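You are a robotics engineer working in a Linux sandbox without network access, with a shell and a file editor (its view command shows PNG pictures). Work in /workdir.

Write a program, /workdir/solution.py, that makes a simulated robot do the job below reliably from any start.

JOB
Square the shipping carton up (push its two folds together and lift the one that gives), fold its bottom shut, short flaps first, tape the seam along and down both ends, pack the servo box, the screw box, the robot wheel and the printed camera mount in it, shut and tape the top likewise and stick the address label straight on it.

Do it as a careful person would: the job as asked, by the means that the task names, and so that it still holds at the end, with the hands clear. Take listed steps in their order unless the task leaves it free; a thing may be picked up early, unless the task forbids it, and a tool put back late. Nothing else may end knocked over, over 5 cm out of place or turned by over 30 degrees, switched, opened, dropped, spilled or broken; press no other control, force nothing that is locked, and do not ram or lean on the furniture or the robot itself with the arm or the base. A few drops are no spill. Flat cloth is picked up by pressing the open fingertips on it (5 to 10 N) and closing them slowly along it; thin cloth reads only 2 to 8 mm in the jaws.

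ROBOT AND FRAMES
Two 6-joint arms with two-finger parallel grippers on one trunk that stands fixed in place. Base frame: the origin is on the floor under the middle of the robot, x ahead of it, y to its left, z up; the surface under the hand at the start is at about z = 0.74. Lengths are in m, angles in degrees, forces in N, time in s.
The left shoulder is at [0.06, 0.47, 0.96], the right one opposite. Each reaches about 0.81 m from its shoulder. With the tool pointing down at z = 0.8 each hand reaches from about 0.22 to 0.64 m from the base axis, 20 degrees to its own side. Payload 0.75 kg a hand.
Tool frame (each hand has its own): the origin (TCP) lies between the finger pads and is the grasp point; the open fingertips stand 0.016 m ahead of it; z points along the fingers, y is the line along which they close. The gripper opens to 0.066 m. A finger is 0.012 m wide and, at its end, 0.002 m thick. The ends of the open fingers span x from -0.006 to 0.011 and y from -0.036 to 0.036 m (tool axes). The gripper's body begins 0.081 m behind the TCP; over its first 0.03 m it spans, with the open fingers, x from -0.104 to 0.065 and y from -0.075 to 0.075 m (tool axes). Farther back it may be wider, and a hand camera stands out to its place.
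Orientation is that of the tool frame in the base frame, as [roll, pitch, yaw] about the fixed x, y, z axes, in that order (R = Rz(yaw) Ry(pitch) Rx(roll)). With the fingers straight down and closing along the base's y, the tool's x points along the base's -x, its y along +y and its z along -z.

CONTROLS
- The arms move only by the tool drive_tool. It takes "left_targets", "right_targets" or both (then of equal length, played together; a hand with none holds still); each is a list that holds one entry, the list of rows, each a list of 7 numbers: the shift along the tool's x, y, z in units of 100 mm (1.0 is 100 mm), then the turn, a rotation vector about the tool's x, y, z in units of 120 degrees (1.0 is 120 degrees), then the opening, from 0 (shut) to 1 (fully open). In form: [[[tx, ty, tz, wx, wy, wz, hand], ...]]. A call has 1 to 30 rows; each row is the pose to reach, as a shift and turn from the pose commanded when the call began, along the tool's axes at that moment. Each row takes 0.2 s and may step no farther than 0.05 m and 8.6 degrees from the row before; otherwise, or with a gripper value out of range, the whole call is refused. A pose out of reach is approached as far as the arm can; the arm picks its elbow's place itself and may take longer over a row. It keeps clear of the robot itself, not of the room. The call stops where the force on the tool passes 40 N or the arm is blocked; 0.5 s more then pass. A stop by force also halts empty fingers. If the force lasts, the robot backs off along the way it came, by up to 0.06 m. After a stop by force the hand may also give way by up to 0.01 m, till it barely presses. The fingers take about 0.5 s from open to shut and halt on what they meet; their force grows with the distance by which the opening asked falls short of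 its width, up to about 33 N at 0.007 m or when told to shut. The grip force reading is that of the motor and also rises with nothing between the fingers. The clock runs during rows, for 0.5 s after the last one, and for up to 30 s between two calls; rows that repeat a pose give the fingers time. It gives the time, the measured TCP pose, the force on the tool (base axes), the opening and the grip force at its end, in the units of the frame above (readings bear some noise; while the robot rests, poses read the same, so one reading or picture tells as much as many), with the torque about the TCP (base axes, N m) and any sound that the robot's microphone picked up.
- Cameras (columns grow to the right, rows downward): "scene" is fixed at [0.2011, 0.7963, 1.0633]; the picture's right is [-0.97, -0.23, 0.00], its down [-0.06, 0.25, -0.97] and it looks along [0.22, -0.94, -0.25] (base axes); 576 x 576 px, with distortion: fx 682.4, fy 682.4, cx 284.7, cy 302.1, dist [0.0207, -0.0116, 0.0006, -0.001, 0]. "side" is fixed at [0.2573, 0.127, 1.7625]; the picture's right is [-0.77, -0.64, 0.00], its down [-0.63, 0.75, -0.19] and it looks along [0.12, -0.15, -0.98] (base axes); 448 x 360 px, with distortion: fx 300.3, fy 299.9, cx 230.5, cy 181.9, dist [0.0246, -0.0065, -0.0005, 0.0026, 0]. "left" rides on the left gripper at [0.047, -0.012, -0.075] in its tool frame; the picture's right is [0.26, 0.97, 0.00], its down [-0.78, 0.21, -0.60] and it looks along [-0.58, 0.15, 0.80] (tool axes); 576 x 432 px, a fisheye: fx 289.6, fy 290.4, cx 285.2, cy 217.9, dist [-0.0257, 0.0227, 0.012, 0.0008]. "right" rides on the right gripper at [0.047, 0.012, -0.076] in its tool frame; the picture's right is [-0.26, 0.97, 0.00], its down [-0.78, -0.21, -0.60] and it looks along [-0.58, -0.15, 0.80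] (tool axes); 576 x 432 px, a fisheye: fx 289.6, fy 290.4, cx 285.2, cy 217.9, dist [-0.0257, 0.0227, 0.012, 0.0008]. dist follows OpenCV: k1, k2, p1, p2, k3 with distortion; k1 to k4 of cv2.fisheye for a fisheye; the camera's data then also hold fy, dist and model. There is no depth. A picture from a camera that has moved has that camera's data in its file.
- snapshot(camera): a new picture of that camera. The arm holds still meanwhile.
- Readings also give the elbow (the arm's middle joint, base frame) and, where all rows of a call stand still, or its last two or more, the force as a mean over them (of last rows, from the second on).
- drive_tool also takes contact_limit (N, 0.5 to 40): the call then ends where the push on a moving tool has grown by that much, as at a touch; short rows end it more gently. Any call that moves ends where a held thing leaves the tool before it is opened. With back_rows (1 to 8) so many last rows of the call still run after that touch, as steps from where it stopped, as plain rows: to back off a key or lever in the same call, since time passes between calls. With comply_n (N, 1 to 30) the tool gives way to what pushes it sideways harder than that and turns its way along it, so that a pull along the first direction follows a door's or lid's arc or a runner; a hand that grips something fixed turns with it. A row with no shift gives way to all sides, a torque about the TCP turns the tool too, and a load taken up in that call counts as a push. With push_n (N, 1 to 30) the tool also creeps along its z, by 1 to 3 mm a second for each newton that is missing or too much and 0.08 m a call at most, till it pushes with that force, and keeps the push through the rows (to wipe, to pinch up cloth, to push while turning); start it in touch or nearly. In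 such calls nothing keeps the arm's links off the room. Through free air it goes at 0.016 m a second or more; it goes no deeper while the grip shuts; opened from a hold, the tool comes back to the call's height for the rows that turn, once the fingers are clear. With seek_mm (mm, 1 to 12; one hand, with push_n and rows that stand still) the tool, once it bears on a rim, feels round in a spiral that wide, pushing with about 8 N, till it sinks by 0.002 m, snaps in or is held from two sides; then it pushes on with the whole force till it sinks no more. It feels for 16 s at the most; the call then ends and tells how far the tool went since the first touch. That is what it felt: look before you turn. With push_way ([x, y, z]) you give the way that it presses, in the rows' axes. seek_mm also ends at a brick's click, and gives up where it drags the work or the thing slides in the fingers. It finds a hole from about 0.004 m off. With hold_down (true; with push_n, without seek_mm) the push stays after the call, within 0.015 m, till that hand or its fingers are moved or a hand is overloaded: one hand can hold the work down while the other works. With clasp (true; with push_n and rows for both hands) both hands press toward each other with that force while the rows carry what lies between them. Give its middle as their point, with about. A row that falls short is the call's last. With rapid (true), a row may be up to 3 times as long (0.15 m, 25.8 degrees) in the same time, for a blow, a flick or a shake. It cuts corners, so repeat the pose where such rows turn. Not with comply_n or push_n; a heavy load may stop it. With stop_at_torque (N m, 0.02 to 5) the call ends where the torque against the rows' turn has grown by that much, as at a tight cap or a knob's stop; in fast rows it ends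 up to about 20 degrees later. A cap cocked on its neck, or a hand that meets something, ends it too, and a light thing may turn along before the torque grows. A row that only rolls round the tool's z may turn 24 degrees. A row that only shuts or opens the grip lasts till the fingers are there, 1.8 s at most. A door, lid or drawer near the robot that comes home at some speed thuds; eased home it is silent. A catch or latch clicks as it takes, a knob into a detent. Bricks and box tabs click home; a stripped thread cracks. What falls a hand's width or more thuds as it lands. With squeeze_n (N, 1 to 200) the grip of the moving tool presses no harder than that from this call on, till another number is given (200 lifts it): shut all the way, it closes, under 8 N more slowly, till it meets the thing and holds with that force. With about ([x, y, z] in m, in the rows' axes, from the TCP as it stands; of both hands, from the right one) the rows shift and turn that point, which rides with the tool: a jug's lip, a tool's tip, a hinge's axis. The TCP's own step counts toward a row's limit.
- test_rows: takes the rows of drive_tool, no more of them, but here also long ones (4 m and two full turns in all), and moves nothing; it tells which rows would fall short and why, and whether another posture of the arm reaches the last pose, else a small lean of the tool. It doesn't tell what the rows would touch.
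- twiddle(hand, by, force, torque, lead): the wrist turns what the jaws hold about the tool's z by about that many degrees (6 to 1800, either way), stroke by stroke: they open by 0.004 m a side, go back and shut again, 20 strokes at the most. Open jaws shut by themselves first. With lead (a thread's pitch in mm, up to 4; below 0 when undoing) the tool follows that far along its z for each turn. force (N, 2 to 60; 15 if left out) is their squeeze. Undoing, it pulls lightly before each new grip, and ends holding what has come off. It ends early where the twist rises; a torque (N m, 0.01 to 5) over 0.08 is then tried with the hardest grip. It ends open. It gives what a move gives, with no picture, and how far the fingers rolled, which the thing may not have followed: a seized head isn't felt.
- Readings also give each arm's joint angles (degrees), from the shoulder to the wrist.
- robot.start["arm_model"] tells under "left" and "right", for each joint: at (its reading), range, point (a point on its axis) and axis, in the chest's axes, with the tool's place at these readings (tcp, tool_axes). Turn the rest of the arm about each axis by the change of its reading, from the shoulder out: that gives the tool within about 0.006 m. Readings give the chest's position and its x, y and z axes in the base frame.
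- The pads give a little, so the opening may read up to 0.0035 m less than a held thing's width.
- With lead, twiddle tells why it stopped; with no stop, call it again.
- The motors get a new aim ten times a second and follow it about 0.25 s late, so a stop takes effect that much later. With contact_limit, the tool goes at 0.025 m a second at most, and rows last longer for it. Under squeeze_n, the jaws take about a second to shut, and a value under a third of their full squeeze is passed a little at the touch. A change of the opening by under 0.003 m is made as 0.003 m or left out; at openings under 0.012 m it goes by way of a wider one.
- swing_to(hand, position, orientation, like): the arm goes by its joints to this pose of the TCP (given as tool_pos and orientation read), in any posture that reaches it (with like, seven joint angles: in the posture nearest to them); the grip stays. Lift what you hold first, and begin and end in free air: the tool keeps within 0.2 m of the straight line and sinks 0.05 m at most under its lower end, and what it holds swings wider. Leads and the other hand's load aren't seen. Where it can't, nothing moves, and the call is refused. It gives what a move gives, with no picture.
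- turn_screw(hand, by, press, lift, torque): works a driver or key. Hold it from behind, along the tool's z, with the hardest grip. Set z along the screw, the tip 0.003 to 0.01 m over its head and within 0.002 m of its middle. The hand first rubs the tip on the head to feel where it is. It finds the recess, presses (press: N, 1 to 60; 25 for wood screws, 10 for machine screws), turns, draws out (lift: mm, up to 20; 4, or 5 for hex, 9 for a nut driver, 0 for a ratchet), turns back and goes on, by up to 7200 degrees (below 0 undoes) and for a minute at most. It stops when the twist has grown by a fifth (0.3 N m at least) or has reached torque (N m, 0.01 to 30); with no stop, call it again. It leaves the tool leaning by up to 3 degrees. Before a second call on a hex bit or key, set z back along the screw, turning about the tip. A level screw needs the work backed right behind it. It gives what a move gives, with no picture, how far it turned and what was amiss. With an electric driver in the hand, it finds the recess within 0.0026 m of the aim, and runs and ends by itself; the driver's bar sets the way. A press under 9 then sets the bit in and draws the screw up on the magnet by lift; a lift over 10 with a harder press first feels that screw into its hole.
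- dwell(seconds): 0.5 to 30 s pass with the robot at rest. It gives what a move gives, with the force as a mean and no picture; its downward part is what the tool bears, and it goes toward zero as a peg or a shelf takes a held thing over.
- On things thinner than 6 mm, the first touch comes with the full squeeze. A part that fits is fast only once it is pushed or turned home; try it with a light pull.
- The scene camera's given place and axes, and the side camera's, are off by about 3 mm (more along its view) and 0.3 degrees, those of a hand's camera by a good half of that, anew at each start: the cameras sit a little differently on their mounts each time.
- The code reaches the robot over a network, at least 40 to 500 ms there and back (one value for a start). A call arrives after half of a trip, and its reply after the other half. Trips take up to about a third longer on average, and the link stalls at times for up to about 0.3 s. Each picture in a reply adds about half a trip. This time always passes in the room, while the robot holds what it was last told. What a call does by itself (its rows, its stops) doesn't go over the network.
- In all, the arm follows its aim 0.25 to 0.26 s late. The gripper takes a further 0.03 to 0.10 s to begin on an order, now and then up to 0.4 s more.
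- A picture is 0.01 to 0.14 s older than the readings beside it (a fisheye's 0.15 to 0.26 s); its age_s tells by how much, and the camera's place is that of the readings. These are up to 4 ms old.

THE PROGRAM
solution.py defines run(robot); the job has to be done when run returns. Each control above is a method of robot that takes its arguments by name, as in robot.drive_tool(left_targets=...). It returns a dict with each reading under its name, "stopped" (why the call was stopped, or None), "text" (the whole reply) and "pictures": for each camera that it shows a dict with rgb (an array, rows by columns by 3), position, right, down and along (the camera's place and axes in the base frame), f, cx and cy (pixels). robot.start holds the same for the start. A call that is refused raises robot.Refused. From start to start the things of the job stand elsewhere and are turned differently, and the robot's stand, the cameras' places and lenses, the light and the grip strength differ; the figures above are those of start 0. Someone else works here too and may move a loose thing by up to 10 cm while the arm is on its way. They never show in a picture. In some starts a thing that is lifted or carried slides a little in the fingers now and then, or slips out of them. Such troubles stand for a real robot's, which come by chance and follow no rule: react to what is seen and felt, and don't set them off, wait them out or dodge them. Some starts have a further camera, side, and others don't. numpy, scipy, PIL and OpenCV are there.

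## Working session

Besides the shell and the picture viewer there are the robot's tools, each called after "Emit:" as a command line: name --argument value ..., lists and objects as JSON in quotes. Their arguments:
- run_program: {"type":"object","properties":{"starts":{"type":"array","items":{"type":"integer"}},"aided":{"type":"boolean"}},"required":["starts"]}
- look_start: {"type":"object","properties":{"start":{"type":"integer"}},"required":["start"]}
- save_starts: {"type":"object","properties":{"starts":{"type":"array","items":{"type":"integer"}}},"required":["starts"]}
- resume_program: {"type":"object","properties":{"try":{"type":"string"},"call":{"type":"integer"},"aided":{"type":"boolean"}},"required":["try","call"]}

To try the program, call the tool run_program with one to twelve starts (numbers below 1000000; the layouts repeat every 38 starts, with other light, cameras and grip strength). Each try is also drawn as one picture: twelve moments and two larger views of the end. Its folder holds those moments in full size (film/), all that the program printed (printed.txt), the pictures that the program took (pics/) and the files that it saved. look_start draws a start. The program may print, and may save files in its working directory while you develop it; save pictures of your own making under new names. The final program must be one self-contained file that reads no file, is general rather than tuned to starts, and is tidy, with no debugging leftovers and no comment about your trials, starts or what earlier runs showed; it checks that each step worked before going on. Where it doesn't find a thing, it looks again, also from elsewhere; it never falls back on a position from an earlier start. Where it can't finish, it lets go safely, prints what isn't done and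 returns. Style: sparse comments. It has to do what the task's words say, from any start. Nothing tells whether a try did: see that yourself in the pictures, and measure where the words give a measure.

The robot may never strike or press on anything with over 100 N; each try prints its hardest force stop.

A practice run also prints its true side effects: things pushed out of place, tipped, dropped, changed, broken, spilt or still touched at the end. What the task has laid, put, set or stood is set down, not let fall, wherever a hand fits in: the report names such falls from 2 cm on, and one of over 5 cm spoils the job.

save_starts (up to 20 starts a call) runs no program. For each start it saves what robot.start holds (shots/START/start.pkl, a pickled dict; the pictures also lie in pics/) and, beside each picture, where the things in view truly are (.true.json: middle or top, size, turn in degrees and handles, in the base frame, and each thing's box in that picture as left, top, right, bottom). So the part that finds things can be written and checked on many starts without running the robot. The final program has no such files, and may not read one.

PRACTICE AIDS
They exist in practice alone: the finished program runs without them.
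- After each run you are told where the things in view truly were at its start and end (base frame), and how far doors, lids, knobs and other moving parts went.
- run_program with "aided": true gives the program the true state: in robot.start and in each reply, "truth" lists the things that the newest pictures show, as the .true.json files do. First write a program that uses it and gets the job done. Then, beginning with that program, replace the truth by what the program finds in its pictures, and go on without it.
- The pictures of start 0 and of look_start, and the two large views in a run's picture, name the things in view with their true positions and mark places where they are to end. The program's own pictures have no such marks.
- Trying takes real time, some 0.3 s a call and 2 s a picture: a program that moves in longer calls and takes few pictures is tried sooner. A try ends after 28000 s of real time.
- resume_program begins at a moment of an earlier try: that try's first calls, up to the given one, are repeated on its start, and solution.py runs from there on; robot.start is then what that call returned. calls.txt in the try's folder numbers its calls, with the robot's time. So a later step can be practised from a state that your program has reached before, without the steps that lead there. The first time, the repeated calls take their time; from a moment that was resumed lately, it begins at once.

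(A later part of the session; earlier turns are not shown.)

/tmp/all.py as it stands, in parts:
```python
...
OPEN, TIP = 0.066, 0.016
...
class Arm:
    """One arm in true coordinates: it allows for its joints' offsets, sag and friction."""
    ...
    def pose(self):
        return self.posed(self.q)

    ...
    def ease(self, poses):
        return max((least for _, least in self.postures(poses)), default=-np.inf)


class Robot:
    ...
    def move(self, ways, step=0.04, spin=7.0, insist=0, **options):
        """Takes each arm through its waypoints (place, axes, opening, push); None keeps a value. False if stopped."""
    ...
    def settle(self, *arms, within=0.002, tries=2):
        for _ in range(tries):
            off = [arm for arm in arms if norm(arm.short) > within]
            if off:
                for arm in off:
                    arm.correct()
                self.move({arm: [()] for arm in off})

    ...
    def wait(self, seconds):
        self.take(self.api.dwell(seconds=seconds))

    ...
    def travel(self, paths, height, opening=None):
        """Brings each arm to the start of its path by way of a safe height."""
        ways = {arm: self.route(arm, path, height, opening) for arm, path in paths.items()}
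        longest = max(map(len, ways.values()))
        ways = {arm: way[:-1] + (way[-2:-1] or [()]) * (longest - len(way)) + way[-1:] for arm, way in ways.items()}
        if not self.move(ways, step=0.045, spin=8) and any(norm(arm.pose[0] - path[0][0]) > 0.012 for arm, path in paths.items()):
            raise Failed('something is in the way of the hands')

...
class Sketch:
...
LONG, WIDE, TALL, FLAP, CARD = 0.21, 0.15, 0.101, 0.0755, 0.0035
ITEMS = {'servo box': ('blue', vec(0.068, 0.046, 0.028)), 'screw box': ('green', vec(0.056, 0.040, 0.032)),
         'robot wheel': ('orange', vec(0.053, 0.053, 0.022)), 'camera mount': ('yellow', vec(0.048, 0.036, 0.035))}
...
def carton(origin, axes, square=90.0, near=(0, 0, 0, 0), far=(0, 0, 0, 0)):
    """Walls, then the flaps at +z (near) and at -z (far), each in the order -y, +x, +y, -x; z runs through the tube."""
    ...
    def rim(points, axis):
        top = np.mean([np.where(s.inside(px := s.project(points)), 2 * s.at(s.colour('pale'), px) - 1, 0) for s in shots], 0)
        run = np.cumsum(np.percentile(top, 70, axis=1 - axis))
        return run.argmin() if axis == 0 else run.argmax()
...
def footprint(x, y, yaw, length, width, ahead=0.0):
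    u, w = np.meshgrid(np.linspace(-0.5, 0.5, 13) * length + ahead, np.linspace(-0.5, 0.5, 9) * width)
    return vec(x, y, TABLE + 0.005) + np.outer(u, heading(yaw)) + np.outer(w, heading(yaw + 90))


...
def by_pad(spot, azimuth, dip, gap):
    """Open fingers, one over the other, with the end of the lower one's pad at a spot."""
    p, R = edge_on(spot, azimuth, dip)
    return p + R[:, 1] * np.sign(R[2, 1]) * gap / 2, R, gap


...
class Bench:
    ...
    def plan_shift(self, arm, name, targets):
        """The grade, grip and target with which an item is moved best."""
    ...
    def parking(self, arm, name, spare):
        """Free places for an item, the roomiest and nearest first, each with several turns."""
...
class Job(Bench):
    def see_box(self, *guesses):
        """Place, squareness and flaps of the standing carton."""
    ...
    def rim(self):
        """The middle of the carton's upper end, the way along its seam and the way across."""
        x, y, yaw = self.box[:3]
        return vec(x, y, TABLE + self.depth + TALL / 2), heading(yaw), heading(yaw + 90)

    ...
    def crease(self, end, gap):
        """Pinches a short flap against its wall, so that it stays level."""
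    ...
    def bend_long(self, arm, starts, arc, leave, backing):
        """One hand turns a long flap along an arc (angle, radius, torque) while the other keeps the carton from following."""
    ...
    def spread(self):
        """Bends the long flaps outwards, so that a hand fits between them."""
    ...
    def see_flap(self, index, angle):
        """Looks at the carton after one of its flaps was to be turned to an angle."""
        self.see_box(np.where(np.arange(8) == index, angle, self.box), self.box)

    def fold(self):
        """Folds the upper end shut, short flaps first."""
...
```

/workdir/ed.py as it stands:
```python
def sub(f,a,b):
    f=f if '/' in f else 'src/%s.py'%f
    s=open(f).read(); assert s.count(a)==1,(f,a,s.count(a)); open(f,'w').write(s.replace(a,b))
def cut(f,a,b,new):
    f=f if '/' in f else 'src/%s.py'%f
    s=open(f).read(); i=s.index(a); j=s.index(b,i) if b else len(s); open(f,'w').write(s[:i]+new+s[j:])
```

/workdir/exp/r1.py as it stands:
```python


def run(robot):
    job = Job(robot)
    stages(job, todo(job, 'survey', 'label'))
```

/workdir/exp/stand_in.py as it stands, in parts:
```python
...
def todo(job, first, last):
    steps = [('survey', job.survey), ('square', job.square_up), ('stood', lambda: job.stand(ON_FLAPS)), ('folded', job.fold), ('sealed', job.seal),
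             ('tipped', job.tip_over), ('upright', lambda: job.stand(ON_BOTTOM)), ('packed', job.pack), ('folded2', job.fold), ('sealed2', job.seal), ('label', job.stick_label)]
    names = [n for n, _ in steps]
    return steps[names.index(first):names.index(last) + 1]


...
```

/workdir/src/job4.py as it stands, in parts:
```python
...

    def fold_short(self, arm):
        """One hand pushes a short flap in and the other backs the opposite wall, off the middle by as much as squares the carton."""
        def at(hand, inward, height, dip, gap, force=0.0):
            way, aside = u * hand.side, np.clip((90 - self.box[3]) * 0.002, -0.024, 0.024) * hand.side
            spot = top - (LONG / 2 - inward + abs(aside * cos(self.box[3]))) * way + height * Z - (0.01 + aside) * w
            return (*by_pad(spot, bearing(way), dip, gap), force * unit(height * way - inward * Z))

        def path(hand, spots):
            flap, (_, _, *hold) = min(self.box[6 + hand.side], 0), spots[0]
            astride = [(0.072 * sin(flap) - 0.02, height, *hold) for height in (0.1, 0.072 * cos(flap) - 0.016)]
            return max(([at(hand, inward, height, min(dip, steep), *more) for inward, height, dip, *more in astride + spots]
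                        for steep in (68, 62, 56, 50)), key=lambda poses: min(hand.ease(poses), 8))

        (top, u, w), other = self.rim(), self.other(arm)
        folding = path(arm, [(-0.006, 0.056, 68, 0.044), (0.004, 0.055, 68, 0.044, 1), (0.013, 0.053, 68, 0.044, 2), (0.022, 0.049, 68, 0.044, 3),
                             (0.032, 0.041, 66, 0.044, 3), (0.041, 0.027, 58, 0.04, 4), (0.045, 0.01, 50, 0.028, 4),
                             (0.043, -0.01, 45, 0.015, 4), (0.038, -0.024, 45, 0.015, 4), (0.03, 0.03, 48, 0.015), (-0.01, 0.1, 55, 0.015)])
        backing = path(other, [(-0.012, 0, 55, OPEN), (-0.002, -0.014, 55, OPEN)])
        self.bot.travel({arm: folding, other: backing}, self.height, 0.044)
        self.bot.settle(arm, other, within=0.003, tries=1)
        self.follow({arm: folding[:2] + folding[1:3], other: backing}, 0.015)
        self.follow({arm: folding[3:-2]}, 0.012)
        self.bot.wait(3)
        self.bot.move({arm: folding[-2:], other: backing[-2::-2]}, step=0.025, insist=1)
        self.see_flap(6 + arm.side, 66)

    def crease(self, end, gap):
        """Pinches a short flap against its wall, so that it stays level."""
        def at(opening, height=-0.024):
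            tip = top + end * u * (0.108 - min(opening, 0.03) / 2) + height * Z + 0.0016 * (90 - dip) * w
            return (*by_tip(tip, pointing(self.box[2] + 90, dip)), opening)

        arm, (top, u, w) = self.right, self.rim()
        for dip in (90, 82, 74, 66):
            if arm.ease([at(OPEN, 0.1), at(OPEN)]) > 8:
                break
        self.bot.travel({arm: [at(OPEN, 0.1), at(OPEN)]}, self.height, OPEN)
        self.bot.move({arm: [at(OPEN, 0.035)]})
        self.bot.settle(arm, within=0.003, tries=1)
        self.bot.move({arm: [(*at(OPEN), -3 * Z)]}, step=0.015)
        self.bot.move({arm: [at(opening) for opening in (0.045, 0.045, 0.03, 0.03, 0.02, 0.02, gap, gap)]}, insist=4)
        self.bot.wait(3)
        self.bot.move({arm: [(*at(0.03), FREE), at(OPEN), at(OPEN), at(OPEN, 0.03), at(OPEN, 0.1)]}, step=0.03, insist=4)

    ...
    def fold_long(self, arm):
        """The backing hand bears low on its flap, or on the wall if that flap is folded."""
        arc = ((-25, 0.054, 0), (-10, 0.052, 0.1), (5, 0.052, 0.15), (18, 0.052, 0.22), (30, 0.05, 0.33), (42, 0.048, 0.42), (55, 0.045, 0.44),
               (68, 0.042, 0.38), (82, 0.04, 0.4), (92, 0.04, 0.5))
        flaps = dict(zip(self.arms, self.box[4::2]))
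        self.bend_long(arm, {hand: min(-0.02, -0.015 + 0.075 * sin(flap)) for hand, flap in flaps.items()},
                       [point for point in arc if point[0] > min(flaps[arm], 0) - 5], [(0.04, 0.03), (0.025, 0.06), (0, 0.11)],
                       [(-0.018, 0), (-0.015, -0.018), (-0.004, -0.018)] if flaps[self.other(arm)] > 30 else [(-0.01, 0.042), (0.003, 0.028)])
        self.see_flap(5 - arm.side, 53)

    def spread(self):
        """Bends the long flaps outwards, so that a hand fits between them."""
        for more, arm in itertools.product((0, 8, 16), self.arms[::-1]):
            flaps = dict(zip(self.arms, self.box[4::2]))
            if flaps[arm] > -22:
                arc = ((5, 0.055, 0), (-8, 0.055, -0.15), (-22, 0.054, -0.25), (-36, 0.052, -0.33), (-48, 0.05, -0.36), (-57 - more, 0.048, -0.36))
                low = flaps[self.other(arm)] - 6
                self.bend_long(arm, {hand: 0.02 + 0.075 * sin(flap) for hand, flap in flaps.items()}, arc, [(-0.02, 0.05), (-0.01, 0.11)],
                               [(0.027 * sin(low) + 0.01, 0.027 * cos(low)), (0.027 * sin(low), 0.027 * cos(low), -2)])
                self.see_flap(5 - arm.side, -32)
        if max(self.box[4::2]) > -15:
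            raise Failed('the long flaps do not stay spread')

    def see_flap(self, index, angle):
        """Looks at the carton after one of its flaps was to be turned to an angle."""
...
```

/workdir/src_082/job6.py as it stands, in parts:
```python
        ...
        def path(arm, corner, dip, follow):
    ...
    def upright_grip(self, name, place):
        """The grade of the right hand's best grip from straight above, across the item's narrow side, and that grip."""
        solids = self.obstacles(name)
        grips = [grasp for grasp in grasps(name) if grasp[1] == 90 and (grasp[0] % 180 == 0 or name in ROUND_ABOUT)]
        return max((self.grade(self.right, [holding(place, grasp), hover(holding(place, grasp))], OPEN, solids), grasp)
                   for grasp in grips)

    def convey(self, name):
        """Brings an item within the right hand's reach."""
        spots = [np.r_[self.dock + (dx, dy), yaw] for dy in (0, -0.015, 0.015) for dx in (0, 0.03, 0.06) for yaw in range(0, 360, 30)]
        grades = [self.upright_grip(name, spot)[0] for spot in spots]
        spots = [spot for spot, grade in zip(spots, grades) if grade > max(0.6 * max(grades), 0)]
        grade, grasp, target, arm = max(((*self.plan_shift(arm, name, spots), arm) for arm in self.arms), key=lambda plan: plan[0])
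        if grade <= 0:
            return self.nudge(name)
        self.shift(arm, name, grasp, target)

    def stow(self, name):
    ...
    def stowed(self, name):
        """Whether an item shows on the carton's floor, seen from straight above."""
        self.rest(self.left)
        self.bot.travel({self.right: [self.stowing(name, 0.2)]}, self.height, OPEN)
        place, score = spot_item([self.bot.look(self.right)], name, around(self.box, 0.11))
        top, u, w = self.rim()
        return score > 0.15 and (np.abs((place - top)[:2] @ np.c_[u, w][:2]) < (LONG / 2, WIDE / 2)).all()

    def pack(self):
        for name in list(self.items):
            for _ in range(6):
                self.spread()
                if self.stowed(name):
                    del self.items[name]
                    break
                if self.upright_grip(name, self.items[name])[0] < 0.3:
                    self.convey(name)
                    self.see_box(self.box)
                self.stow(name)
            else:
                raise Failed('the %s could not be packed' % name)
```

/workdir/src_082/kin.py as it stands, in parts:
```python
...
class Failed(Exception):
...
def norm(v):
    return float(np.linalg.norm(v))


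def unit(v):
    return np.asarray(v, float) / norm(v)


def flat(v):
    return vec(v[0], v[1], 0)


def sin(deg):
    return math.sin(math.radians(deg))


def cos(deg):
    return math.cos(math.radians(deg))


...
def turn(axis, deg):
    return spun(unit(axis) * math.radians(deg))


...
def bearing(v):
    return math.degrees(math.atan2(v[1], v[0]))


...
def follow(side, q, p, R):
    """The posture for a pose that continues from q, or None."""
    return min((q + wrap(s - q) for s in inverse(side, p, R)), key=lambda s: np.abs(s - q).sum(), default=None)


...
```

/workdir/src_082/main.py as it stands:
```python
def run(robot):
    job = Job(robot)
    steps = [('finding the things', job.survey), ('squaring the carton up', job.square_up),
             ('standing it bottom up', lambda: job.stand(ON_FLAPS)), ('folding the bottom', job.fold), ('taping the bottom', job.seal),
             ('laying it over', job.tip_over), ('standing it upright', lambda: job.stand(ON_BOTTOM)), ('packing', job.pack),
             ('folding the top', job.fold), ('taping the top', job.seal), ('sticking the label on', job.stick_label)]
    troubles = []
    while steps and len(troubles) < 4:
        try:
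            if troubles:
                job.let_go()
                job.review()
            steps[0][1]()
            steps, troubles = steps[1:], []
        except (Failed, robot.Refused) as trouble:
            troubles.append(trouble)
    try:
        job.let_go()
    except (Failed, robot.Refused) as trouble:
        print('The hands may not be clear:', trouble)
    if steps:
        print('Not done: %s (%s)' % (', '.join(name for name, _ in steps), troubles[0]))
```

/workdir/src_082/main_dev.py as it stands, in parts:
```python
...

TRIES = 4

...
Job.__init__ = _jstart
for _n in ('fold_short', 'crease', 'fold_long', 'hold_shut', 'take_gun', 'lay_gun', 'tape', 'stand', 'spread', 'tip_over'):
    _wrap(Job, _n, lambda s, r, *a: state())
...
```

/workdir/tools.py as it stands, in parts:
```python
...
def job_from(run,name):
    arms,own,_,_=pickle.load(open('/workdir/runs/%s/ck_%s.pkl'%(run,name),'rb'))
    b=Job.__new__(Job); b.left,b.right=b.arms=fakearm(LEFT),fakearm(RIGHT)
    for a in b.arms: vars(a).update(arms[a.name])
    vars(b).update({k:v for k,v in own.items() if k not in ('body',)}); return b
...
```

```bash
cd /workdir; cat src/job2.py src/plan.py src/room.py
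```

```text
    def body(self):
        if self.box is None:
            return solid(*self.flat, (0.366, 0.252, 0.01), WIDE / 2)
        near, far = 0.082 - FLAP * np.sin(np.radians(np.minimum(self.box[4::2], 0)))
        return solid(*self.box[:3], (0.222, near + far, 0.18), 0, (far - near) / 2)

    def obstacles(self, but=None):
        return self.fixtures() + self.loose(but) + [self.body()]

    def grade(self, arm, poses, opening, solids):
        """One where the arm is at ease in these poses and the hand well clear, below zero where they are impossible."""
        ease = arm.ease(poses) / 12
        return min(ease, clearance(hand_points(poses, opening), solids) / 0.012 - 0.2, 1) if ease > 0 else -1

    def plan_shift(self, arm, name, targets):
        """The grade, grip and target with which an item is moved best."""
        best, around_it = (-1, None, None), self.obstacles(name)
        for grasp in grasps(name):
            pose, lean = holding(self.items[name], grasp), abs(grasp[1] - 90) / 200 + 0.3 * (grasp[2] > 0.055)
            first = self.grade(arm, [hover(pose), pose], OPEN, around_it)
            for k, target in enumerate(targets):
                if first - lean - k / 500 <= max(best[0], 0):
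                    break
                pose = holding(target, grasp)
                second = self.grade(arm, [hover(pose), pose], grasp[2] + 0.012, around_it)
                best = max(best, (min(first, second) - lean - k / 500, grasp, target), key=lambda plan: plan[0])
        return best

    def search(self, name):
        for wide in (1.0, 1.3):
            place = find_item(self.watch(vec(*self.items[name][:2], TABLE), wide=wide), name, around(self.items[name], 0.2 * wide))
            if place is not None:
                break
        else:
            place = find_item(self.views(SURVEY + FARTHER), name, WHOLE_TOP)
        if place is None:
            raise Failed('the %s is not to be found' % name)
        self.items[name] = place
        self.rest(*self.arms)

    def descend(self, arm, pose):
        """Lowers the open hand over a thing; False, with the hand raised again, if a finger lands on it."""
        for by in (0.014, 0.006, 0):
            if not self.bot.move({arm: [hover(pose, by)]}, step=0.02) or arm.pose[0][2] > hover(pose, by)[0][2] + 0.009:
                self.bot.move({arm: [hover(pose, 0.06)]}, insist=1)
                return False
        self.bot.settle(arm, within=0.003, tries=1)
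        return True

    def pick(self, arm, name, grasp):
        """Looks again while it comes closer and lifts the item; False if that is not where it was or does not come along."""
        pose = holding(self.items[name], grasp)
        self.rest(self.other(arm))
        self.bot.travel({arm: [hover(pose), pose]}, self.height, OPEN)
        for _ in range(2):
            place = find_item([self.bot.look(arm)], name, around(self.items[name]))
            if place is None:
                self.search(name)
                return False
            change = place - self.items[name]
            change[2] = 0 if name == 'robot wheel' else wrap(change[2], 180)
            self.items[name] = self.items[name] + change
            pose = holding(self.items[name], grasp)
            if norm(change * (1, 1, 0.001)) > 0.02 or arm.ease([hover(pose), pose]) < 1:
                return False
            self.bot.move({arm: [hover(pose, 0.04)]})
            self.bot.settle(arm)
        if not self.descend(arm, pose):
            return False
        self.bot.grip(arm, 0, squeeze_n=10)
        if not 0.015 < arm.gap < 0.062:
            self.release(arm, pose, OPEN)
            return False
        arm.carry(arm.gap, pose)
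        self.bot.move({arm: [moved(pose, 0.04 * Z)]}, step=0.02)
        return True

    def open(self, arm, more=0.016):
        arm.carry()
        self.bot.grip(arm, min(arm.gap + more, OPEN), squeeze_n=200)

    def release(self, arm, pose, more=0.016):
        arm.carry()
        self.bot.move({arm: [pose]}, step=0.02)
        self.open(arm, more)
        self.bot.move({arm: [moved(pose, 0.03 * Z), moved(pose, 0.08 * Z)]}, step=0.03)

    def put_down(self, arm, pose, height):
        self.bot.travel({arm: [moved(pose, 0.02 * Z), pose]}, height)
        self.bot.settle(arm)
        self.release(arm, pose)

    def shift(self, arm, name, grasp, target):
        """Moves an item to another place on the table; False if it has to be tried again."""
        if not self.pick(arm, name, grasp):
            return False
        pose = holding(target, grasp)
        way = np.linspace(arm.goal[0], pose[0], 12) * (1, 1, 0) + (TABLE + 0.04) * Z
        clear = clearance(way, self.fixtures()[1:] + [self.body()] * (self.box is not None)) > 0.1
        self.put_down(arm, pose, 0.82 if clear else self.height)
        self.items[name] = target
        return True

    def nudge(self, name):
        """Pushes an item that no hand can take to where one can."""
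        place, solids, plans = self.items[name], self.obstacles(name), []
        spot = vec(*place[:2], TABLE + 0.009)
        for way in map(heading, range(0, 360, 20)):
            end = spot + 0.06 * way
            there = np.r_[end[:2], place[2]]
            if clearance(np.array([(spot + end) / 2, end]), solids) < 0.03 or end[0] < self.front + 0.04 or end[1] > self.end - 0.04:
                continue
            gain = 0.1 * self.handy(name, there) + 0.05 * self.graspable(self.right, name, there, solids) - norm(end[:2] - self.dock)
            for arm, dip in itertools.product(self.arms, (75, 60, 48, 38)):
                azimuth = bearing(spot - shoulder(arm.side))
                back = 0.05 + max(0, -way @ heading(azimuth)) * 0.035 * cos(dip) / sin(dip)
                path = [edge_on(tip, azimuth, dip, azimuth - 90 * arm.side) for tip in (spot - back * way, spot, end - 0.03 * way)]
                grade = self.grade(arm, [moved(path[0], k * Z) for k in (0.06, 0.03)] + path, 0, solids)
                plans += [(min(grade, 0.7) / 4 + gain, arm, path)] * int(grade > 0.2)
        if not plans:
            raise Failed('the %s is out of reach' % name)
        _, arm, path = max(plans, key=lambda plan: plan[0])
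        self.rest(self.other(arm))
        self.bot.travel({arm: [moved(path[0], 0.04 * Z)] + path}, self.height, 0)
        self.bot.settle(arm)
        self.bot.move({arm: [moved(path[0], 0.015 * Z)]}, step=0.012)
        if arm.short[2] > -0.009:
            self.bot.move({arm: path + [moved(path[-1], 0.06 * Z)]}, step=0.012)
        self.search(name)

    def standing_room(self):
        return solid(*self.site, (0.25, 0.22, 0.18))

    def graspable(self, arm, name, place, solids):
        return any(self.grade(arm, [hover(pose), pose], OPEN, solids) > 0.4
                   for grasp in grasps(name) for pose in [holding(place, grasp)])

    def handy(self, name, place):
        """Whether the left hand can still fetch an item from a place when the carton stands."""
        return self.graspable(self.left, name, place, self.fixtures() + [self.standing_room()])

    def make_room(self, goal, way):
        """Moves the items that lie where the carton or the hands have to go."""
        lean = self.opening(goal, 0.6)
        low = near_fold(goal, *lean)
        ring = [self.site[:2] + r * heading(k)[:2] for r in (0.08, 0.15) for k in range(0, 360, 12)]
        busy = np.concatenate(
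            [flat_print(place) for place in way[1:] + [goal] * (len(way) > 1)]
            + [footprint(*(goal + (self.site - goal) * t), 0.24, 0.26) for t in (0.3, 0.6)]
            + [hand_points([low, moved(low, -0.03 * heading(goal[2]))], 0) - 0.015 * Z, np.c_[ring, np.full(len(ring), TABLE)]])
        spare = np.concatenate([busy, flat_print(self.flat), footprint(*self.dock, 0, 0.1, 0.1)])
        for _ in range(14):
            names = [name for name, place in self.items.items() if clearance(busy, [solid(*place, ITEMS[name][1])]) < 0.015
                     or clearance(vec(*place[:2], TABLE)[None], [self.body()]) < 0.01 or not self.handy(name, place)]
            if not names:
                return
            for arms, avoid in ((self.arms, spare), ([self.right], flat_print(self.flat))):
                plans = [(*self.plan_shift(arm, name, self.parking(arm, name, avoid)), arm, name) for arm in arms for name in names]
                grade, grasp, target, arm, name = max(plans, key=lambda plan: min(plan[0], 0.3) + plan[0] / 100 + plan[3].side / 20 * (plan[0] > 0))
                if grade > 0:
                    self.shift(arm, name, grasp, target)
                    break
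            else:
                self.nudge(names[0])
        raise Failed('the items could not be moved out of the way')

    def parking(self, arm, name, spare):
        """Free places for an item, the roomiest and nearest first, each with several turns."""
        others, spots = self.fixtures() + self.loose(name) + [self.standing_room()], []
        for p in grid((self.front + 0.05, 0.6), (-0.1, self.end - 0.045), 0.02).reshape(-1, 3):
            room = min(clearance(p[None], others) - 0.035, np.linalg.norm(spare - p, axis=1).min() - 0.04)
            far, left = (norm((p - shoulder(side))[:2]) for side in (arm.side, LEFT))
            if room > 0.012 and 0.22 < min(far, left) and max(far - 0.04, left) < 0.6:
                spots.append((0.2 * norm(p[:2] - self.items[name][:2]) + max(0, far - 0.52, left - 0.52) - min(room, 0.04), *p[:2]))
        places = (vec(x, y, yaw) for _, x, y in sorted(spots)[:30] for yaw in range(0, 360, 30))
        free = (place for place in places if clearance(spare, [solid(*place, ITEMS[name][1])]) > 0.022 and self.handy(name, place))
        return list(itertools.islice(free, 48))

    def see_flat(self, guess):
        centre = vec(guess[0], guess[1], TABLE) + WIDE / 2 * heading(guess[2])
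        for wide in (1.1, 1.3):
            shots = self.watch(centre, wide=wide)
            fit = best_fit(shots, lying, (guess, spot_flat(shots)), PLACE)
            if fit.share > 0.6:
                self.tube = np.r_[fit.x, 0]
                return
        raise Failed('the flat carton is not to be seen')

    def plan_drag(self, goal):
        """The flat carton's way and the hands' paths. One hand alone either slides it by its middle or turns it by its end."""
        def room(place):
            return min(clearance(flat_print(place), self.fixtures()), 0.02)

        def press(arm, way, spots):
            paths = (pressing(arm.side, way, spot, dip) for dip in (88, 78, 70, 62) for spot in spots)
            return next((path for path in paths if self.grade(arm, [moved(path[0], 0.06 * Z)] + path[::3], OPEN, self.fixtures()) > 0.7), None)

        shares, change = np.linspace(0, 1, 7), goal - self.flat
        way = max(([self.flat + change * (t, t, t ** lead) for t in shares] for lead in (1, 2, 0.5)), key=lambda way: min(map(room, way[2:])))
        paths = {self.left: press(self.left, way, ((-0.06, 0), (-0.06, -0.05), (-0.07, -0.08))),
                 self.right: press(self.right, way, ((0.21, 0), (0.19, -0.04), (0.19, 0.04)))}
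        if None not in paths.values():
            return way, paths
        plans, middle, end = [], ((0.075, 0), (0.1, 0), (0.13, 0)), ((0.24, 0), (0.22, 0))
        for part, spots in ((change * (1, 1, 0), middle), (change * (1, 0, 0), middle), (change * (0, 0, 1), end)):
            way = list(itertools.takewhile(lambda place: room(place) > min(0.008, room(self.flat) - 0.002), (self.flat + part * t for t in shares)))
            path = len(way) > 1 and press(self.right, way, spots)
            plans += [(way, {self.right: path})] * bool(path)
        if not plans:
            raise Failed('the flat carton is out of reach')
        return min(plans, key=lambda plan: norm((plan[0][-1] - goal) * (1, 1, 0.003)))

    def drag(self, paths):
        """Presses on the flat carton and slides it."""
        if self.left not in paths:
            self.rest(self.left)
        self.bot.travel({arm: [moved(path[0], 0.02 * Z)] + path for arm, path in paths.items()}, self.height, OPEN)
        self.bot.move({arm: [path[0], (None, None, None, -8 * Z)] + [(*pose, None, 4 * unit(pose[0] - before[0]) - 8 * Z)
                                                                    for before, pose in zip(path, path[1:])]
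                       for arm, path in paths.items()}, step=0.012, spin=4, insist=2)
        self.bot.settle(*paths, within=0.005, tries=1)
        self.bot.move({arm: [(*arm.pose, None, FREE), moved(arm.pose, 0.05 * Z)] for arm in paths}, step=0.025, insist=1)

    def lay_out(self):
        """Makes room and brings the flat carton to where both hands can open it."""
        for _ in range(7):
            before, goal = self.flat, self.choose_flat()
            way, paths = ([goal], None) if (goal == before).all() else self.plan_drag(goal)
            self.make_room(goal, way)
            self.see_flat(before)
            if norm((self.flat - before) * (1, 1, 0.003)) < 0.02:
                if paths:
                    self.drag(paths)
                    self.see_flat(way[-1])
                if norm((self.flat - goal) * (1, 1, 0.003)) < 0.02 and self.opening(self.flat, 0.6):
                    return
        raise Failed('the flat carton could not be brought within reach')


# ----------------------------------------------------------------- planning

def grasps(name):
    """Turn against the item, dip and width of each grip on two opposite sides."""
    colour, size = ITEMS[name]
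    turns = range(0, 360, 30) if colour == 'orange' else (90, 270) if colour == 'yellow' else (0, 180, 90, 270)
    return [(k, dip, size[0] if k % 180 else size[1]) for k in turns for dip in (90, 78, 66, 54, 42, 102, 114)
            if size[0] < 0.06 or k % 180 == 0]


def holding(place, grasp):
    return vec(place[0], place[1], TABLE + 0.021), pointing(place[2] + grasp[0], grasp[1])


def hover(pose, by=0.1):
    return pose[0] + by * unit(Z - pose[1][:, 2]), pose[1]


def moved(pose, by):
    return (pose[0] + by, *pose[1:])


def edge_on(tip, azimuth, dip, across=None):
    """Shut fingers with the flat of their tip ahead, the camera towards the robot."""
    return by_tip(tip, frame(slant(heading(azimuth), dip), x=heading(wrap(azimuth + 90, 180) + 180 if across is None else across)))


def by_pad(spot, azimuth, dip, gap):
    """Open fingers, one over the other, with the end of the lower one's pad at a spot."""
    p, R = edge_on(spot, azimuth, dip)
    return p + R[:, 1] * np.sign(R[2, 1]) * gap / 2, R, gap


def near_fold(place, skew, dip=55, raised=0.0):
    """The left hand at the fold that stays down; raised turns that fold up about the front wall's other end."""
    tip = vec(place[0], place[1], TABLE + 0.001) + heading(place[2]) * (LONG / 2 - 0.003 - LONG * cos(raised)) + Z * LONG * sin(raised)
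    return edge_on(tip, place[2] + skew, 55 + (dip - 55) * raised / 50)


def far_fold(place, square):
    """The right hand with the edge of its tip in the fold that rises."""
    tip = vec(place[0], place[1], TABLE + 0.0077) + heading(place[2]) * (LONG / 2 + 0.003 + WIDE * cos(square))
    return edge_on(tip + Z * (WIDE - 0.017) * sin(square), place[2] + 180, 70)


def stand_path(start, end, depth, along, dip):
    """The left hand on the upper flap while the tube turns from its front wall onto the end that is depth from its middle."""
    path = []
    for t in np.linspace(0, 1, 10):
        x, y, yaw = start[:3] + (end - start[:3]) * t
        u, tip = heading(yaw), 90 * t
        centre = vec(x, y, TABLE + 0.0785 * cos(tip) + depth * sin(tip))
        path.append((centre + turn(u, 90 - tip) @ (along * u + 0.0769 * heading(yaw + 90) + 0.115 * Z),
                     turn(u, min(90 - tip, 72)) @ pointing(yaw, dip)))
    return path


def standing_up(arm, start, end, depth):
    return max((stand_path(start, end, depth, *grip) for grip in ((-0.04, 50), (-0.055, 50), (-0.055, 42), (-0.055, 57), (-0.06, 35))),
               key=lambda path: min(arm.ease(path), 14))


def pressing(side, places, spot, dip):
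    """An open hand on one spot of the flat carton at each of its places."""
    tips = [vec(x, y, TABLE + 0.009) + turn(Z, yaw) @ vec(*spot, 0) for x, y, yaw in places]
    azimuth = bearing(tips[0] + tips[-1] - 2 * shoulder(side)) - (places[0][2] + places[-1][2]) / 2
    return [by_tip(tip, pointing(azimuth + place[2], dip)) for tip, place in zip(tips, places)]


def on_label(end, yaw, dip, skew):
    """The left hand on the faces of the label's end, which slopes down by dip."""
    R = turn(heading(yaw + 90), dip) @ frame(heading(yaw + skew), x=heading(yaw + skew - 90))
    return by_tip(end + 0.013 * slant(heading(yaw), dip), R)


SLOTS = {'servo box': (-0.03, 1), 'screw box': (-0.025, -1), 'robot wheel': (0.045, -1), 'camera mount': (0.035, 1)}
ROUND_ABOUT = 'robot wheel', 'camera mount'


# ---------------------------------------------------------------- clearance

def solid(x, y, yaw, size, ahead=0.0, aside=0.0, above=0.0):
    """An upright cuboid on or over the table: its centre, axes and half size."""
    axes = turn(Z, yaw)
    return vec(x, y, TABLE) + axes @ vec(ahead, aside, above + size[2] / 2), axes, vec(*size) / 2


def clearance(points, solids):
    return min((np.linalg.norm(np.maximum(np.abs((points - centre) @ axes) - half, 0), axis=1).min()
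                for centre, axes, half in solids), default=1.0)


def hand_points(poses, opening):
    fingers = [(x, s * (opening / 2 + out), z) for s in (1, -1) for x in (-0.006, 0.008)
               for out, z in ((0.002, TIP), (0.008, -0.01), (0.016, -0.035), (0.026, -0.06))]
    rail = [(x, y, z) for x in (-0.03, 0.022) for y in (-0.075, -0.04, 0, 0.04, 0.075) for z in (-0.081, -0.105)]
    bracket = [(x, y, z) for y in (-0.021, 0.021) for x, z in ((-0.065, -0.085), (-0.104, -0.098), (-0.104, -0.135))]
    camera = [(0.065, y, z) for y in (-0.025, 0.025) for z in (-0.078, -0.11)]
    own = np.array(fingers + rail + bracket + camera)
    return np.concatenate([pose[0] + own @ pose[1].T for pose in poses])


def footprint(x, y, yaw, length, width, ahead=0.0):
    u, w = np.meshgrid(np.linspace(-0.5, 0.5, 13) * length + ahead, np.linspace(-0.5, 0.5, 9) * width)
    return vec(x, y, TABLE + 0.005) + np.outer(u, heading(yaw)) + np.outer(w, heading(yaw + 90))


def flat_print(place):
    return footprint(*place, 0.366, 0.252, WIDE / 2)


def by_tip(tip, R):
    return tip - TIP * R[:, 2], R
```

```bash
cd /workdir; cat ed.py t27.py sm.py s.sh b.sh mk.sh; cat src/dbg.py | head -100
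```

```text
def sub(f,a,b):
    f=f if '/' in f else 'src/%s.py'%f
    s=open(f).read(); assert s.count(a)==1,(f,a,s.count(a)); open(f,'w').write(s.replace(a,b))
def cut(f,a,b,new):
    f=f if '/' in f else 'src/%s.py'%f
    s=open(f).read(); i=s.index(a); j=s.index(b,i) if b else len(s); open(f,'w').write(s[:i]+new+s[j:])
from tools import *
class Fake:
    def __getattr__(s,n): return lambda *a,**k: True
    def travel(s,paths,*a): print({a.name:(round(a.ease(p)),round(bearing(p[0][1][:,2])),round(np.degrees(np.arcsin(-p[0][1][2,2])))) for a,p in paths.items()})
Arm.correct=lambda *a:None
for run,ck in (('082_start28','stood'),('082_start29','upright')):
    b=job_from(run,ck); b.bot=Fake(); b.see_box=lambda *g:setattr(b,'box',g[0]); print(b.box)
    if ck=='upright': b.spread()
    b.fold()
import sys,re,glob,collections
from tools import runs
for d in runs(int(sys.argv[1])):
    out=[]; c=collections.Counter()
    for l in open(d+'/say.txt'):
        w=l.split()
        if len(w)<3: continue
        if w[2]=='MARK':
            out.append(w[3]+'@'+w[0]+''.join(' %s%d'%(k,v) for k,v in c.items() if v>{'tape':2,'crease':2,'fold_long':1,'fold_short':1,'lower':4,'bend':1,'STOP':1,'pick':99}.get(k,0))); c.clear()
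        elif w[2] in ('tape','crease','fold_long','fold_short','STOP','SHORT','lower','bend','NO','drag','nudge','search'): c[w[2]]+=1
        elif w[2]=='FAILED': out.append(str(dict(c))+' '+' '.join(w)[:260]); c.clear()
        elif w[2]=='smooth_label': out.append(' '.join(w[5:8]))
    print(d.split('start')[-1]+':',', '.join(o for o in out if ' ' in o or o.startswith('label')))
#!/bin/bash
# s.sh RUN START [from-mark] : compact say.txt
f=/workdir/runs/$(printf %03d $1)_start$2/say.txt
if [ -n "$3" ]; then sed -n "/MARK $3\$/,\$p" $f; else cat $f; fi | sed 's/share //; s/ lbf=90//; s/ rbf=90//; s/ bbf=90//; s/ fbf=90//' | awk '{ if ($3=="~") {$1="";$2="";$3=""; printf "%s;", $0; t=1} else {if (t) print ""; t=0; print} }' | tr -s ' ' | cut -c1-${W:-260}
#!/bin/bash
# b.sh exp/x.py : dev build
cd /workdir; ./mk.sh kin cam bot see shapes scene room plan $(ls src/job*.py) dbg main_dev "$@"
#!/bin/bash
# mk.sh file... : builds solution.py from parts (bare names are src/NAME.py)
cd /workdir; : > solution.py
for f in "$@"; do if [ -f "$f" ]; then cat "$f"; else cat src/$f.py; fi >> solution.py; done
python3 -m py_compile solution.py


import json as _json, pickle as _pickle, os as _os, time as _time
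np.set_printoptions(precision=4, suppress=True, linewidth=200)
_init, _take = Robot.__init__, Robot.take


class _Api:
    def __init__(self, robot, bot):
        self._r, self._bot = robot, bot

    def __getattr__(self, name):
        return getattr(self._r, name)

    def snapshot(self, camera):
        reply = self._r.snapshot(camera=camera)
        _note(self._bot, reply)
        return reply


def _note(self, reply):
    self.last.update({k: v for k, v in reply.items() if k != 'pictures'})
    self.calls += 1
    with open('log.jsonl', 'a') as f:
        f.write(_json.dumps({'n': self.calls, 't': self.last['time_s'], 'heard': self.heard.strip(), 'stopped': reply.get('stopped'), 'truth': reply.get('truth'), 'pic': list(reply.get('pictures') or ()),
                             'white': {a.name: list(map(float, a.white)) for a in self.arms if a.white is not None}, 'tag': getattr(self, 'tag', ''),
                             **{a.name: {'angles': a.angles.tolist(), 'faults': a.faults.tolist(), 'aim': a.aim.tolist(), 'short': a.short.tolist(), 'gap': a.gap, 'force': a.force.tolist(), 'grip': self.last[a.name + '_gripper_force']} for a in self.arms}}) + '\n')


def _start(self, robot):
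    self.last, self.calls = {k: v for k, v in robot.start.items() if k != 'pictures'}, 0
    _init(self, robot)
    self.api = _Api(robot, self)
    self.loud = 0
    global BOT
    BOT = self


def _keep(self, reply):
    r = _take(self, reply)
    _note(self, reply)
    if reply.get('stopped'): say('STOP', str(reply['stopped'])[:90])
    elif re.search('reach|short|clear', reply['text']): say('SHORT', *[l[:200] for l in reply['text'].split('\n') if re.search('reach|short|clear', l)])
    return r


Robot.__init__, Robot.take = _start, _keep


def truth(cams=()):
    for c in cams:
        BOT.api.snapshot(camera=c)
    return {t['name'].replace('shipping carton ', ''): t for t in BOT.last.get('truth') or []}


def say(*a):
    with open('say.txt', 'a') as f:
        print('%.0f #%d' % (BOT.last['time_s'], BOT.calls), *a, file=f)


def mm(v):
    return (np.asarray(v) * 1000).round().astype(int)


def mark(job, name):
    arms = {a.name: dict(vars(a)) for a in job.arms}
    own = {k: v for k, v in vars(job).items() if k not in ('bot', 'left', 'right', 'arms', 'held')}
    _pickle.dump((arms, own, BOT.calls, BOT.last), open('ck_%s.pkl' % name, 'wb'))
    say('MARK', name)


def restore(job, path):
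    arms, own, BOT.calls, BOT.last = _pickle.load(open(path, 'rb'))
    for a in job.arms:
        vars(a).update(arms[a.name])
    for a in job.arms:
        vars(a).setdefault('width', 0.0); vars(a).setdefault('origin', None)
    if 'taped' not in own:
        name = path.split('ck_')[1][:-4]
        own = {k: v for k, v in own.items() if k not in ('flat', 'height', 'body')}
        own['taped'] = name not in ('survey', 'square', 'stood', 'folded')
        own['box' if name in ('survey', 'square', 'tipped') else 'tube'] = None
    vars(job).update(own)


def state():
    T = truth()
    c = T.get('shipping carton')
    return (c and '(%s %.0f)' % (iv(np.array(c['centre']) * 1000), c['yaw']), ' '.join('%s=%.0f' % (''.join(w[0] for w in k.split()), t['now']) for k, t in sorted(T.items()) if 'now' in t and abs(t['now']) > 1.5 and k not in ('back wall', 'right wall')))


def hands(tag=''):
    c, parts = state()
    say(tag, *('%s %s F %s g%.0f' % (a.name[0], iv(a.short * 1000), iv(a.force), a.gap * 1000) for a in getattr(BOT, 'moved', BOT.arms)[-1 if BOT.loud == 1 else 0:]),
        *((c, parts) if (c, parts) != getattr(BOT, 'said', 0) else ()), BOT.heard.strip()[7:])
    BOT.said = c, parts


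def iv(v):
    return ','.join('%d' % round(x) for x in v)
```

```bash
cd /workdir; cat > /tmp/e.py <<'E'
import sys; sys.path.insert(0,'/workdir')
from ed import *
cut('job4','    def fold_short(self, arm):','    def crease(', '''    def astride(self, arm, spots):
        """A hand's way down over a short flap and on through spots (inward from the hinge, height, dip, gap, force)."""
        def at(steep, inward, height, dip, gap, force=0.0):
            spot = top - (LONG / 2 - inward + abs(aside * cos(self.box[3]))) * way + height * Z - (0.01 + aside) * w
            return (*by_pad(spot, bearing(way), min(dip, steep), gap), force * unit(height * way - inward * Z))

        (top, u, w), flap = self.rim(), min(self.box[6 + arm.side], 0)
        way, aside = u * arm.side, np.clip((90 - self.box[3]) * 0.002, -0.024, 0.024) * arm.side
        spots = [(0.072 * sin(flap) - 0.02, height, *spots[0][2:]) for height in (0.1, 0.072 * cos(flap) - 0.016)] + spots
        return max(([at(steep, *spot) for spot in spots] for steep in (68, 62, 56, 50)), key=lambda poses: min(arm.ease(poses), 8))

    def centre(self):
        """Clasps the open carton by its end walls and slides it back to the site, if it has strayed."""
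        def carried(pose, t):
            R = turn(Z, t * by)
            return top + t * shift + R @ (pose[0] - top), R @ pose[1], pose[2], R @ pose[3]

        top, by, shift = self.rim()[0], self.site[2] - self.box[2], flat(self.site - self.box[:3])
        if abs(by) < 14 and norm(shift) < 0.028:
            return
        ways = {arm: self.astride(arm, [(-0.014, 0, 55, OPEN), (-0.003, -0.016, 55, OPEN), (-0.003, -0.016, 55, OPEN, -4)]) for arm in self.arms}
        paths = {arm: way + [carried(way[-1], t) for t in (0.3, 0.6, 0.85, 1)] + [carried(pose, 1) for pose in way[-2::-1]] for arm, way in ways.items()}
        self.bot.travel(paths, self.height, OPEN)
        self.bot.settle(*self.arms, within=0.003, tries=1)
        self.follow({arm: path[1:-4] for arm, path in paths.items()}, 0.014)
        self.bot.move({arm: path[-4:] for arm, path in paths.items()}, step=0.02, insist=1)
        self.see_box(np.r_[self.site, self.box[3:]], self.box)

    def fold_short(self, arm):
        """One hand pushes a short flap in and the other backs the opposite wall, off the middle by as much as squares the carton."""
        self.centre()
        other = self.other(arm)
        folding = self.astride(arm, [(-0.006, 0.056, 68, 0.044), (0.004, 0.055, 68, 0.044, 1), (0.013, 0.053, 68, 0.044, 2), (0.022, 0.049, 68, 0.044, 3),
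                                     (0.032, 0.041, 66, 0.044, 3), (0.041, 0.027, 58, 0.04, 4), (0.045, 0.01, 50, 0.028, 4),
                                     (0.043, -0.01, 45, 0.015, 4), (0.038, -0.024, 45, 0.015, 4), (0.03, 0.03, 48, 0.015), (-0.01, 0.1, 55, 0.015)])
        backing = self.astride(other, [(-0.012, 0, 55, OPEN), (-0.002, -0.014, 55, OPEN)])
        self.bot.travel({arm: folding, other: backing}, self.height, 0.044)
        self.bot.settle(arm, other, within=0.003, tries=1)
        self.follow({arm: folding[:2] + folding[1:3], other: backing}, 0.015)
        self.follow({arm: folding[3:-2]}, 0.012)
        self.bot.wait(3)
        self.bot.move({arm: folding[-2:], other: backing[-2::-2]}, step=0.025, insist=1)
        self.see_flap(6 + arm.side, 66)

''')
sub('job4','''        flaps = dict(zip(self.arms, self.box[4::2]))
        self.bend_long(arm, {hand: min''','''        self.centre()
        flaps = dict(zip(self.arms, self.box[4::2]))
        self.bend_long(arm, {hand: min''')
sub('job4','''            flaps = dict(zip(self.arms, self.box[4::2]))
            if flaps[arm] > -22:
''','''            if self.box[5 - arm.side] > -22:
                self.centre()
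                flaps = dict(zip(self.arms, self.box[4::2]))
''')
sub('job4','''            raise Failed('the long flaps do not stay spread')
''','''            raise Failed('the long flaps do not stay spread')
        self.centre()
''')
sub('job6','''        """Brings an item within the right hand's reach."""''','''        """Brings an item to the dock, within the right hand's reach, or first clears the dock."""''')
sub('job6','''        grade, grasp, target, arm = max(((*self.plan_shift(arm, name, spots), arm)''','''        if not spots:
            name = min(self.items, key=lambda other: norm(self.items[other][:2] - self.dock) + (other == name))
            spots = self.parking(self.left, name, footprint(*self.dock, 0, 0.2, 0.1))
        grade, grasp, target, arm = max(((*self.plan_shift(arm, name, spots), arm)''')
cut('job6','    def pack(self):',None,'''    def pack(self, name):
        for _ in range(6):
            self.spread()
            if self.stowed(name):
                del self.items[name]
                return
            if self.upright_grip(name, self.items[name])[0] < 0.3:
                self.convey(name)
                self.see_box(self.box)
            self.stow(name)
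        raise Failed('the %s could not be packed' % name)

''')
sub('main',"('packing', job.pack),\n","\n             *[('packing the ' + name, functools.partial(job.pack, name)) for name in ITEMS],\n")
sub('main','len(troubles) < 4','len(troubles) < 6')
sub('exp/stand_in.py',"('packed', job.pack),","*[(n, (lambda k=k: job.pack(k))) for n, k in zip(('servo', 'screw', 'wheel', 'packed'), ITEMS)],")
sub('main_dev','TRIES = 4','TRIES = 6')
sub('main_dev',"for _n in ('fold_short', 'crease',","for _n in ('fold_short', 'bend_long', 'crease',")
E
python3 /tmp/e.py; head -20 src/kin.py; grep -n "^ITEMS" -A4 src/*.py; tail -c 300 src/job6.py; head -3 src/job7.py; cat src/main.py | head -12
```

```text
import functools
import itertools
import math
import re

import cv2
import numpy as np
from scipy.spatial.transform import Rotation as Rot

X, Y, Z = np.eye(3)
LEFT, RIGHT = 1, -1
TABLE = 0.74


class Failed(Exception):
    pass


# ---------------------------------------------------------------- geometry

src/shapes.py:6:ITEMS = {'servo box': ('blue', vec(0.068, 0.046, 0.028)), 'screw box': ('green', vec(0.056, 0.040, 0.032)),
src/shapes.py-7-         'robot wheel': ('orange', vec(0.053, 0.053, 0.022)), 'camera mount': ('yellow', vec(0.048, 0.036, 0.035))}
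src/shapes.py-8-LABEL, LABEL_Z, LABEL_ASIDE = vec(0.114, 0.076), 0.815, 0.032
src/shapes.py-9-GUN_Z = TABLE + 0.029
src/shapes.py-10-ON_FLAPS, ON_BOTTOM = 0.126, 0.054
towed(name):
                del self.items[name]
                return
            if self.upright_grip(name, self.items[name])[0] < 0.3:
                self.convey(name)
                self.see_box(self.box)
            self.stow(name)
        raise Failed('the %s could not be packed' % name)


    def plan_label(self):
        """The left hand's skew against the label, and its way onto the loose end and off the feeder."""


def run(robot):
    job = Job(robot)
    steps = [('finding the things', job.survey), ('squaring the carton up', job.square_up),
             ('standing it bottom up', lambda: job.stand(ON_FLAPS)), ('folding the bottom', job.fold), ('taping the bottom', job.seal),
             ('laying it over', job.tip_over), ('standing it upright', lambda: job.stand(ON_BOTTOM)), 
             *[('packing the ' + name, functools.partial(job.pack, name)) for name in ITEMS],
             ('folding the top', job.fold), ('taping the top', job.seal), ('sticking the label on', job.stick_label)]
    troubles = []
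    while steps and len(troubles) < 6:
        try:
```

```bash
cd /workdir; sed -i 's/job.stand(ON_BOTTOM)), $/job.stand(ON_BOTTOM)),/' src/main.py; cat > t27.py <<'E'
from tools import *
class Fake:
    def __getattr__(s,n): return lambda *a,**k: True
    def travel(s,paths,*a): print({a.name:(round(a.ease(p)),round(bearing(p[0][1][:,2])),round(np.degrees(np.arcsin(-p[0][1][2,2])))) for a,p in paths.items()})
Arm.correct=lambda *a:None
for run,ck in (('082_start28','stood'),('082_start29','upright')):
    b=job_from(run,ck); b.bot=Fake(); b.see_box=lambda *g:setattr(b,'box',g[0]); print(b.box)
    b.box[:3]+=(0.08,0.02,-22)
    if ck=='upright': b.spread()
    b.fold()
E
./b.sh exp/stand_in.py exp/r1.py; head -20 tools.py; python3 t27.py
```

```text
import cv2, numpy as np, json, pickle, glob, os, sys
open('/tmp/all.py','w').write(''.join(open(_f).read() for _f in ['/workdir/src/%s.py'%n for n in 'kin cam bot see shapes scene room plan'.split()]+sorted(glob.glob('/workdir/src/job*.py'))))
exec(compile(open('/tmp/all.py').read(),'/tmp/all.py','exec'))
np.set_printoptions(precision=4, suppress=True, linewidth=200)
def mm(v): return (np.asarray(v)*1000).round().astype(int)
def mont(files, out='v/a.png', cols=3, scale=1.0, labels=None):
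    ims=[cv2.imread(f) if isinstance(f,str) else f for f in files]
    ims=[cv2.resize(i,None,fx=scale,fy=scale,interpolation=cv2.INTER_CUBIC if scale>1 else cv2.INTER_AREA) if scale!=1 else i.copy() for i in ims]
    h=max(i.shape[0] for i in ims); w=max(i.shape[1] for i in ims)
    rows=(len(ims)+cols-1)//cols
    M=np.zeros((rows*h,cols*w,3),np.uint8)
    for k,i in enumerate(ims):
        if labels: cv2.putText(i,str(labels[k]),(4,16),cv2.FONT_HERSHEY_SIMPLEX,0.5,(0,255,255),1)
        M[(k//cols)*h:(k//cols)*h+i.shape[0],(k%cols)*w:(k%cols)*w+i.shape[1]]=i
    cv2.imwrite(out,M)
def loadpic(f):
    j=json.load(open(f[:-4]+'.json')); j['rgb']=cv2.imread(f)[...,::-1].copy(); return j
def runs(n):
    return sorted(glob.glob('/workdir/runs/%03d_*'%n),key=lambda d:int(''.join(c for c in d.split('start')[-1] if c.isdigit())))
def last(): return max(int(os.path.basename(d).split('_')[0]) for d in glob.glob('/workdir/runs/*'))
[  0.386   -0.1261 -81.9919  80.7198  -0.0783  -0.3442  -0.5127   0.0093]
{'left': (14, -104, 50), 'right': (42, 76, 55)}
{'left': (22, -82, 68), 'right': (47, 98, 55)}
{'right': (45, 98, 68), 'left': (36, -82, 55)}
{'left': (44, -25, 85)}
{'right': (37, 8, 90)}
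{'right': (19, 8, 90)}
{'right': (22, 98, 55), 'left': (29, -82, 45)}
{'left': (28, -82, 45), 'right': (22, 98, 55)}
[  0.3826  -0.1322 -81.6111  88.456    0.8156   1.6651   1.2011   0.8777]
{'left': (12, -104, 55), 'right': (31, 76, 55)}
{'right': (24, 98, 55), 'left': (22, -82, 45)}
{'left': (19, -82, 45), 'right': (29, 98, 55)}
{'left': (18, -82, 68), 'right': (45, 98, 55)}
{'right': (45, 98, 68), 'left': (28, -82, 55)}
{'left': (44, -25, 85)}
{'right': (48, 8, 90)}
{'right': (29, 8, 90)}
{'right': (22, 98, 55), 'left': (22, -82, 45)}
{'left': (19, -82, 45), 'right': (26, 98, 55)}
```

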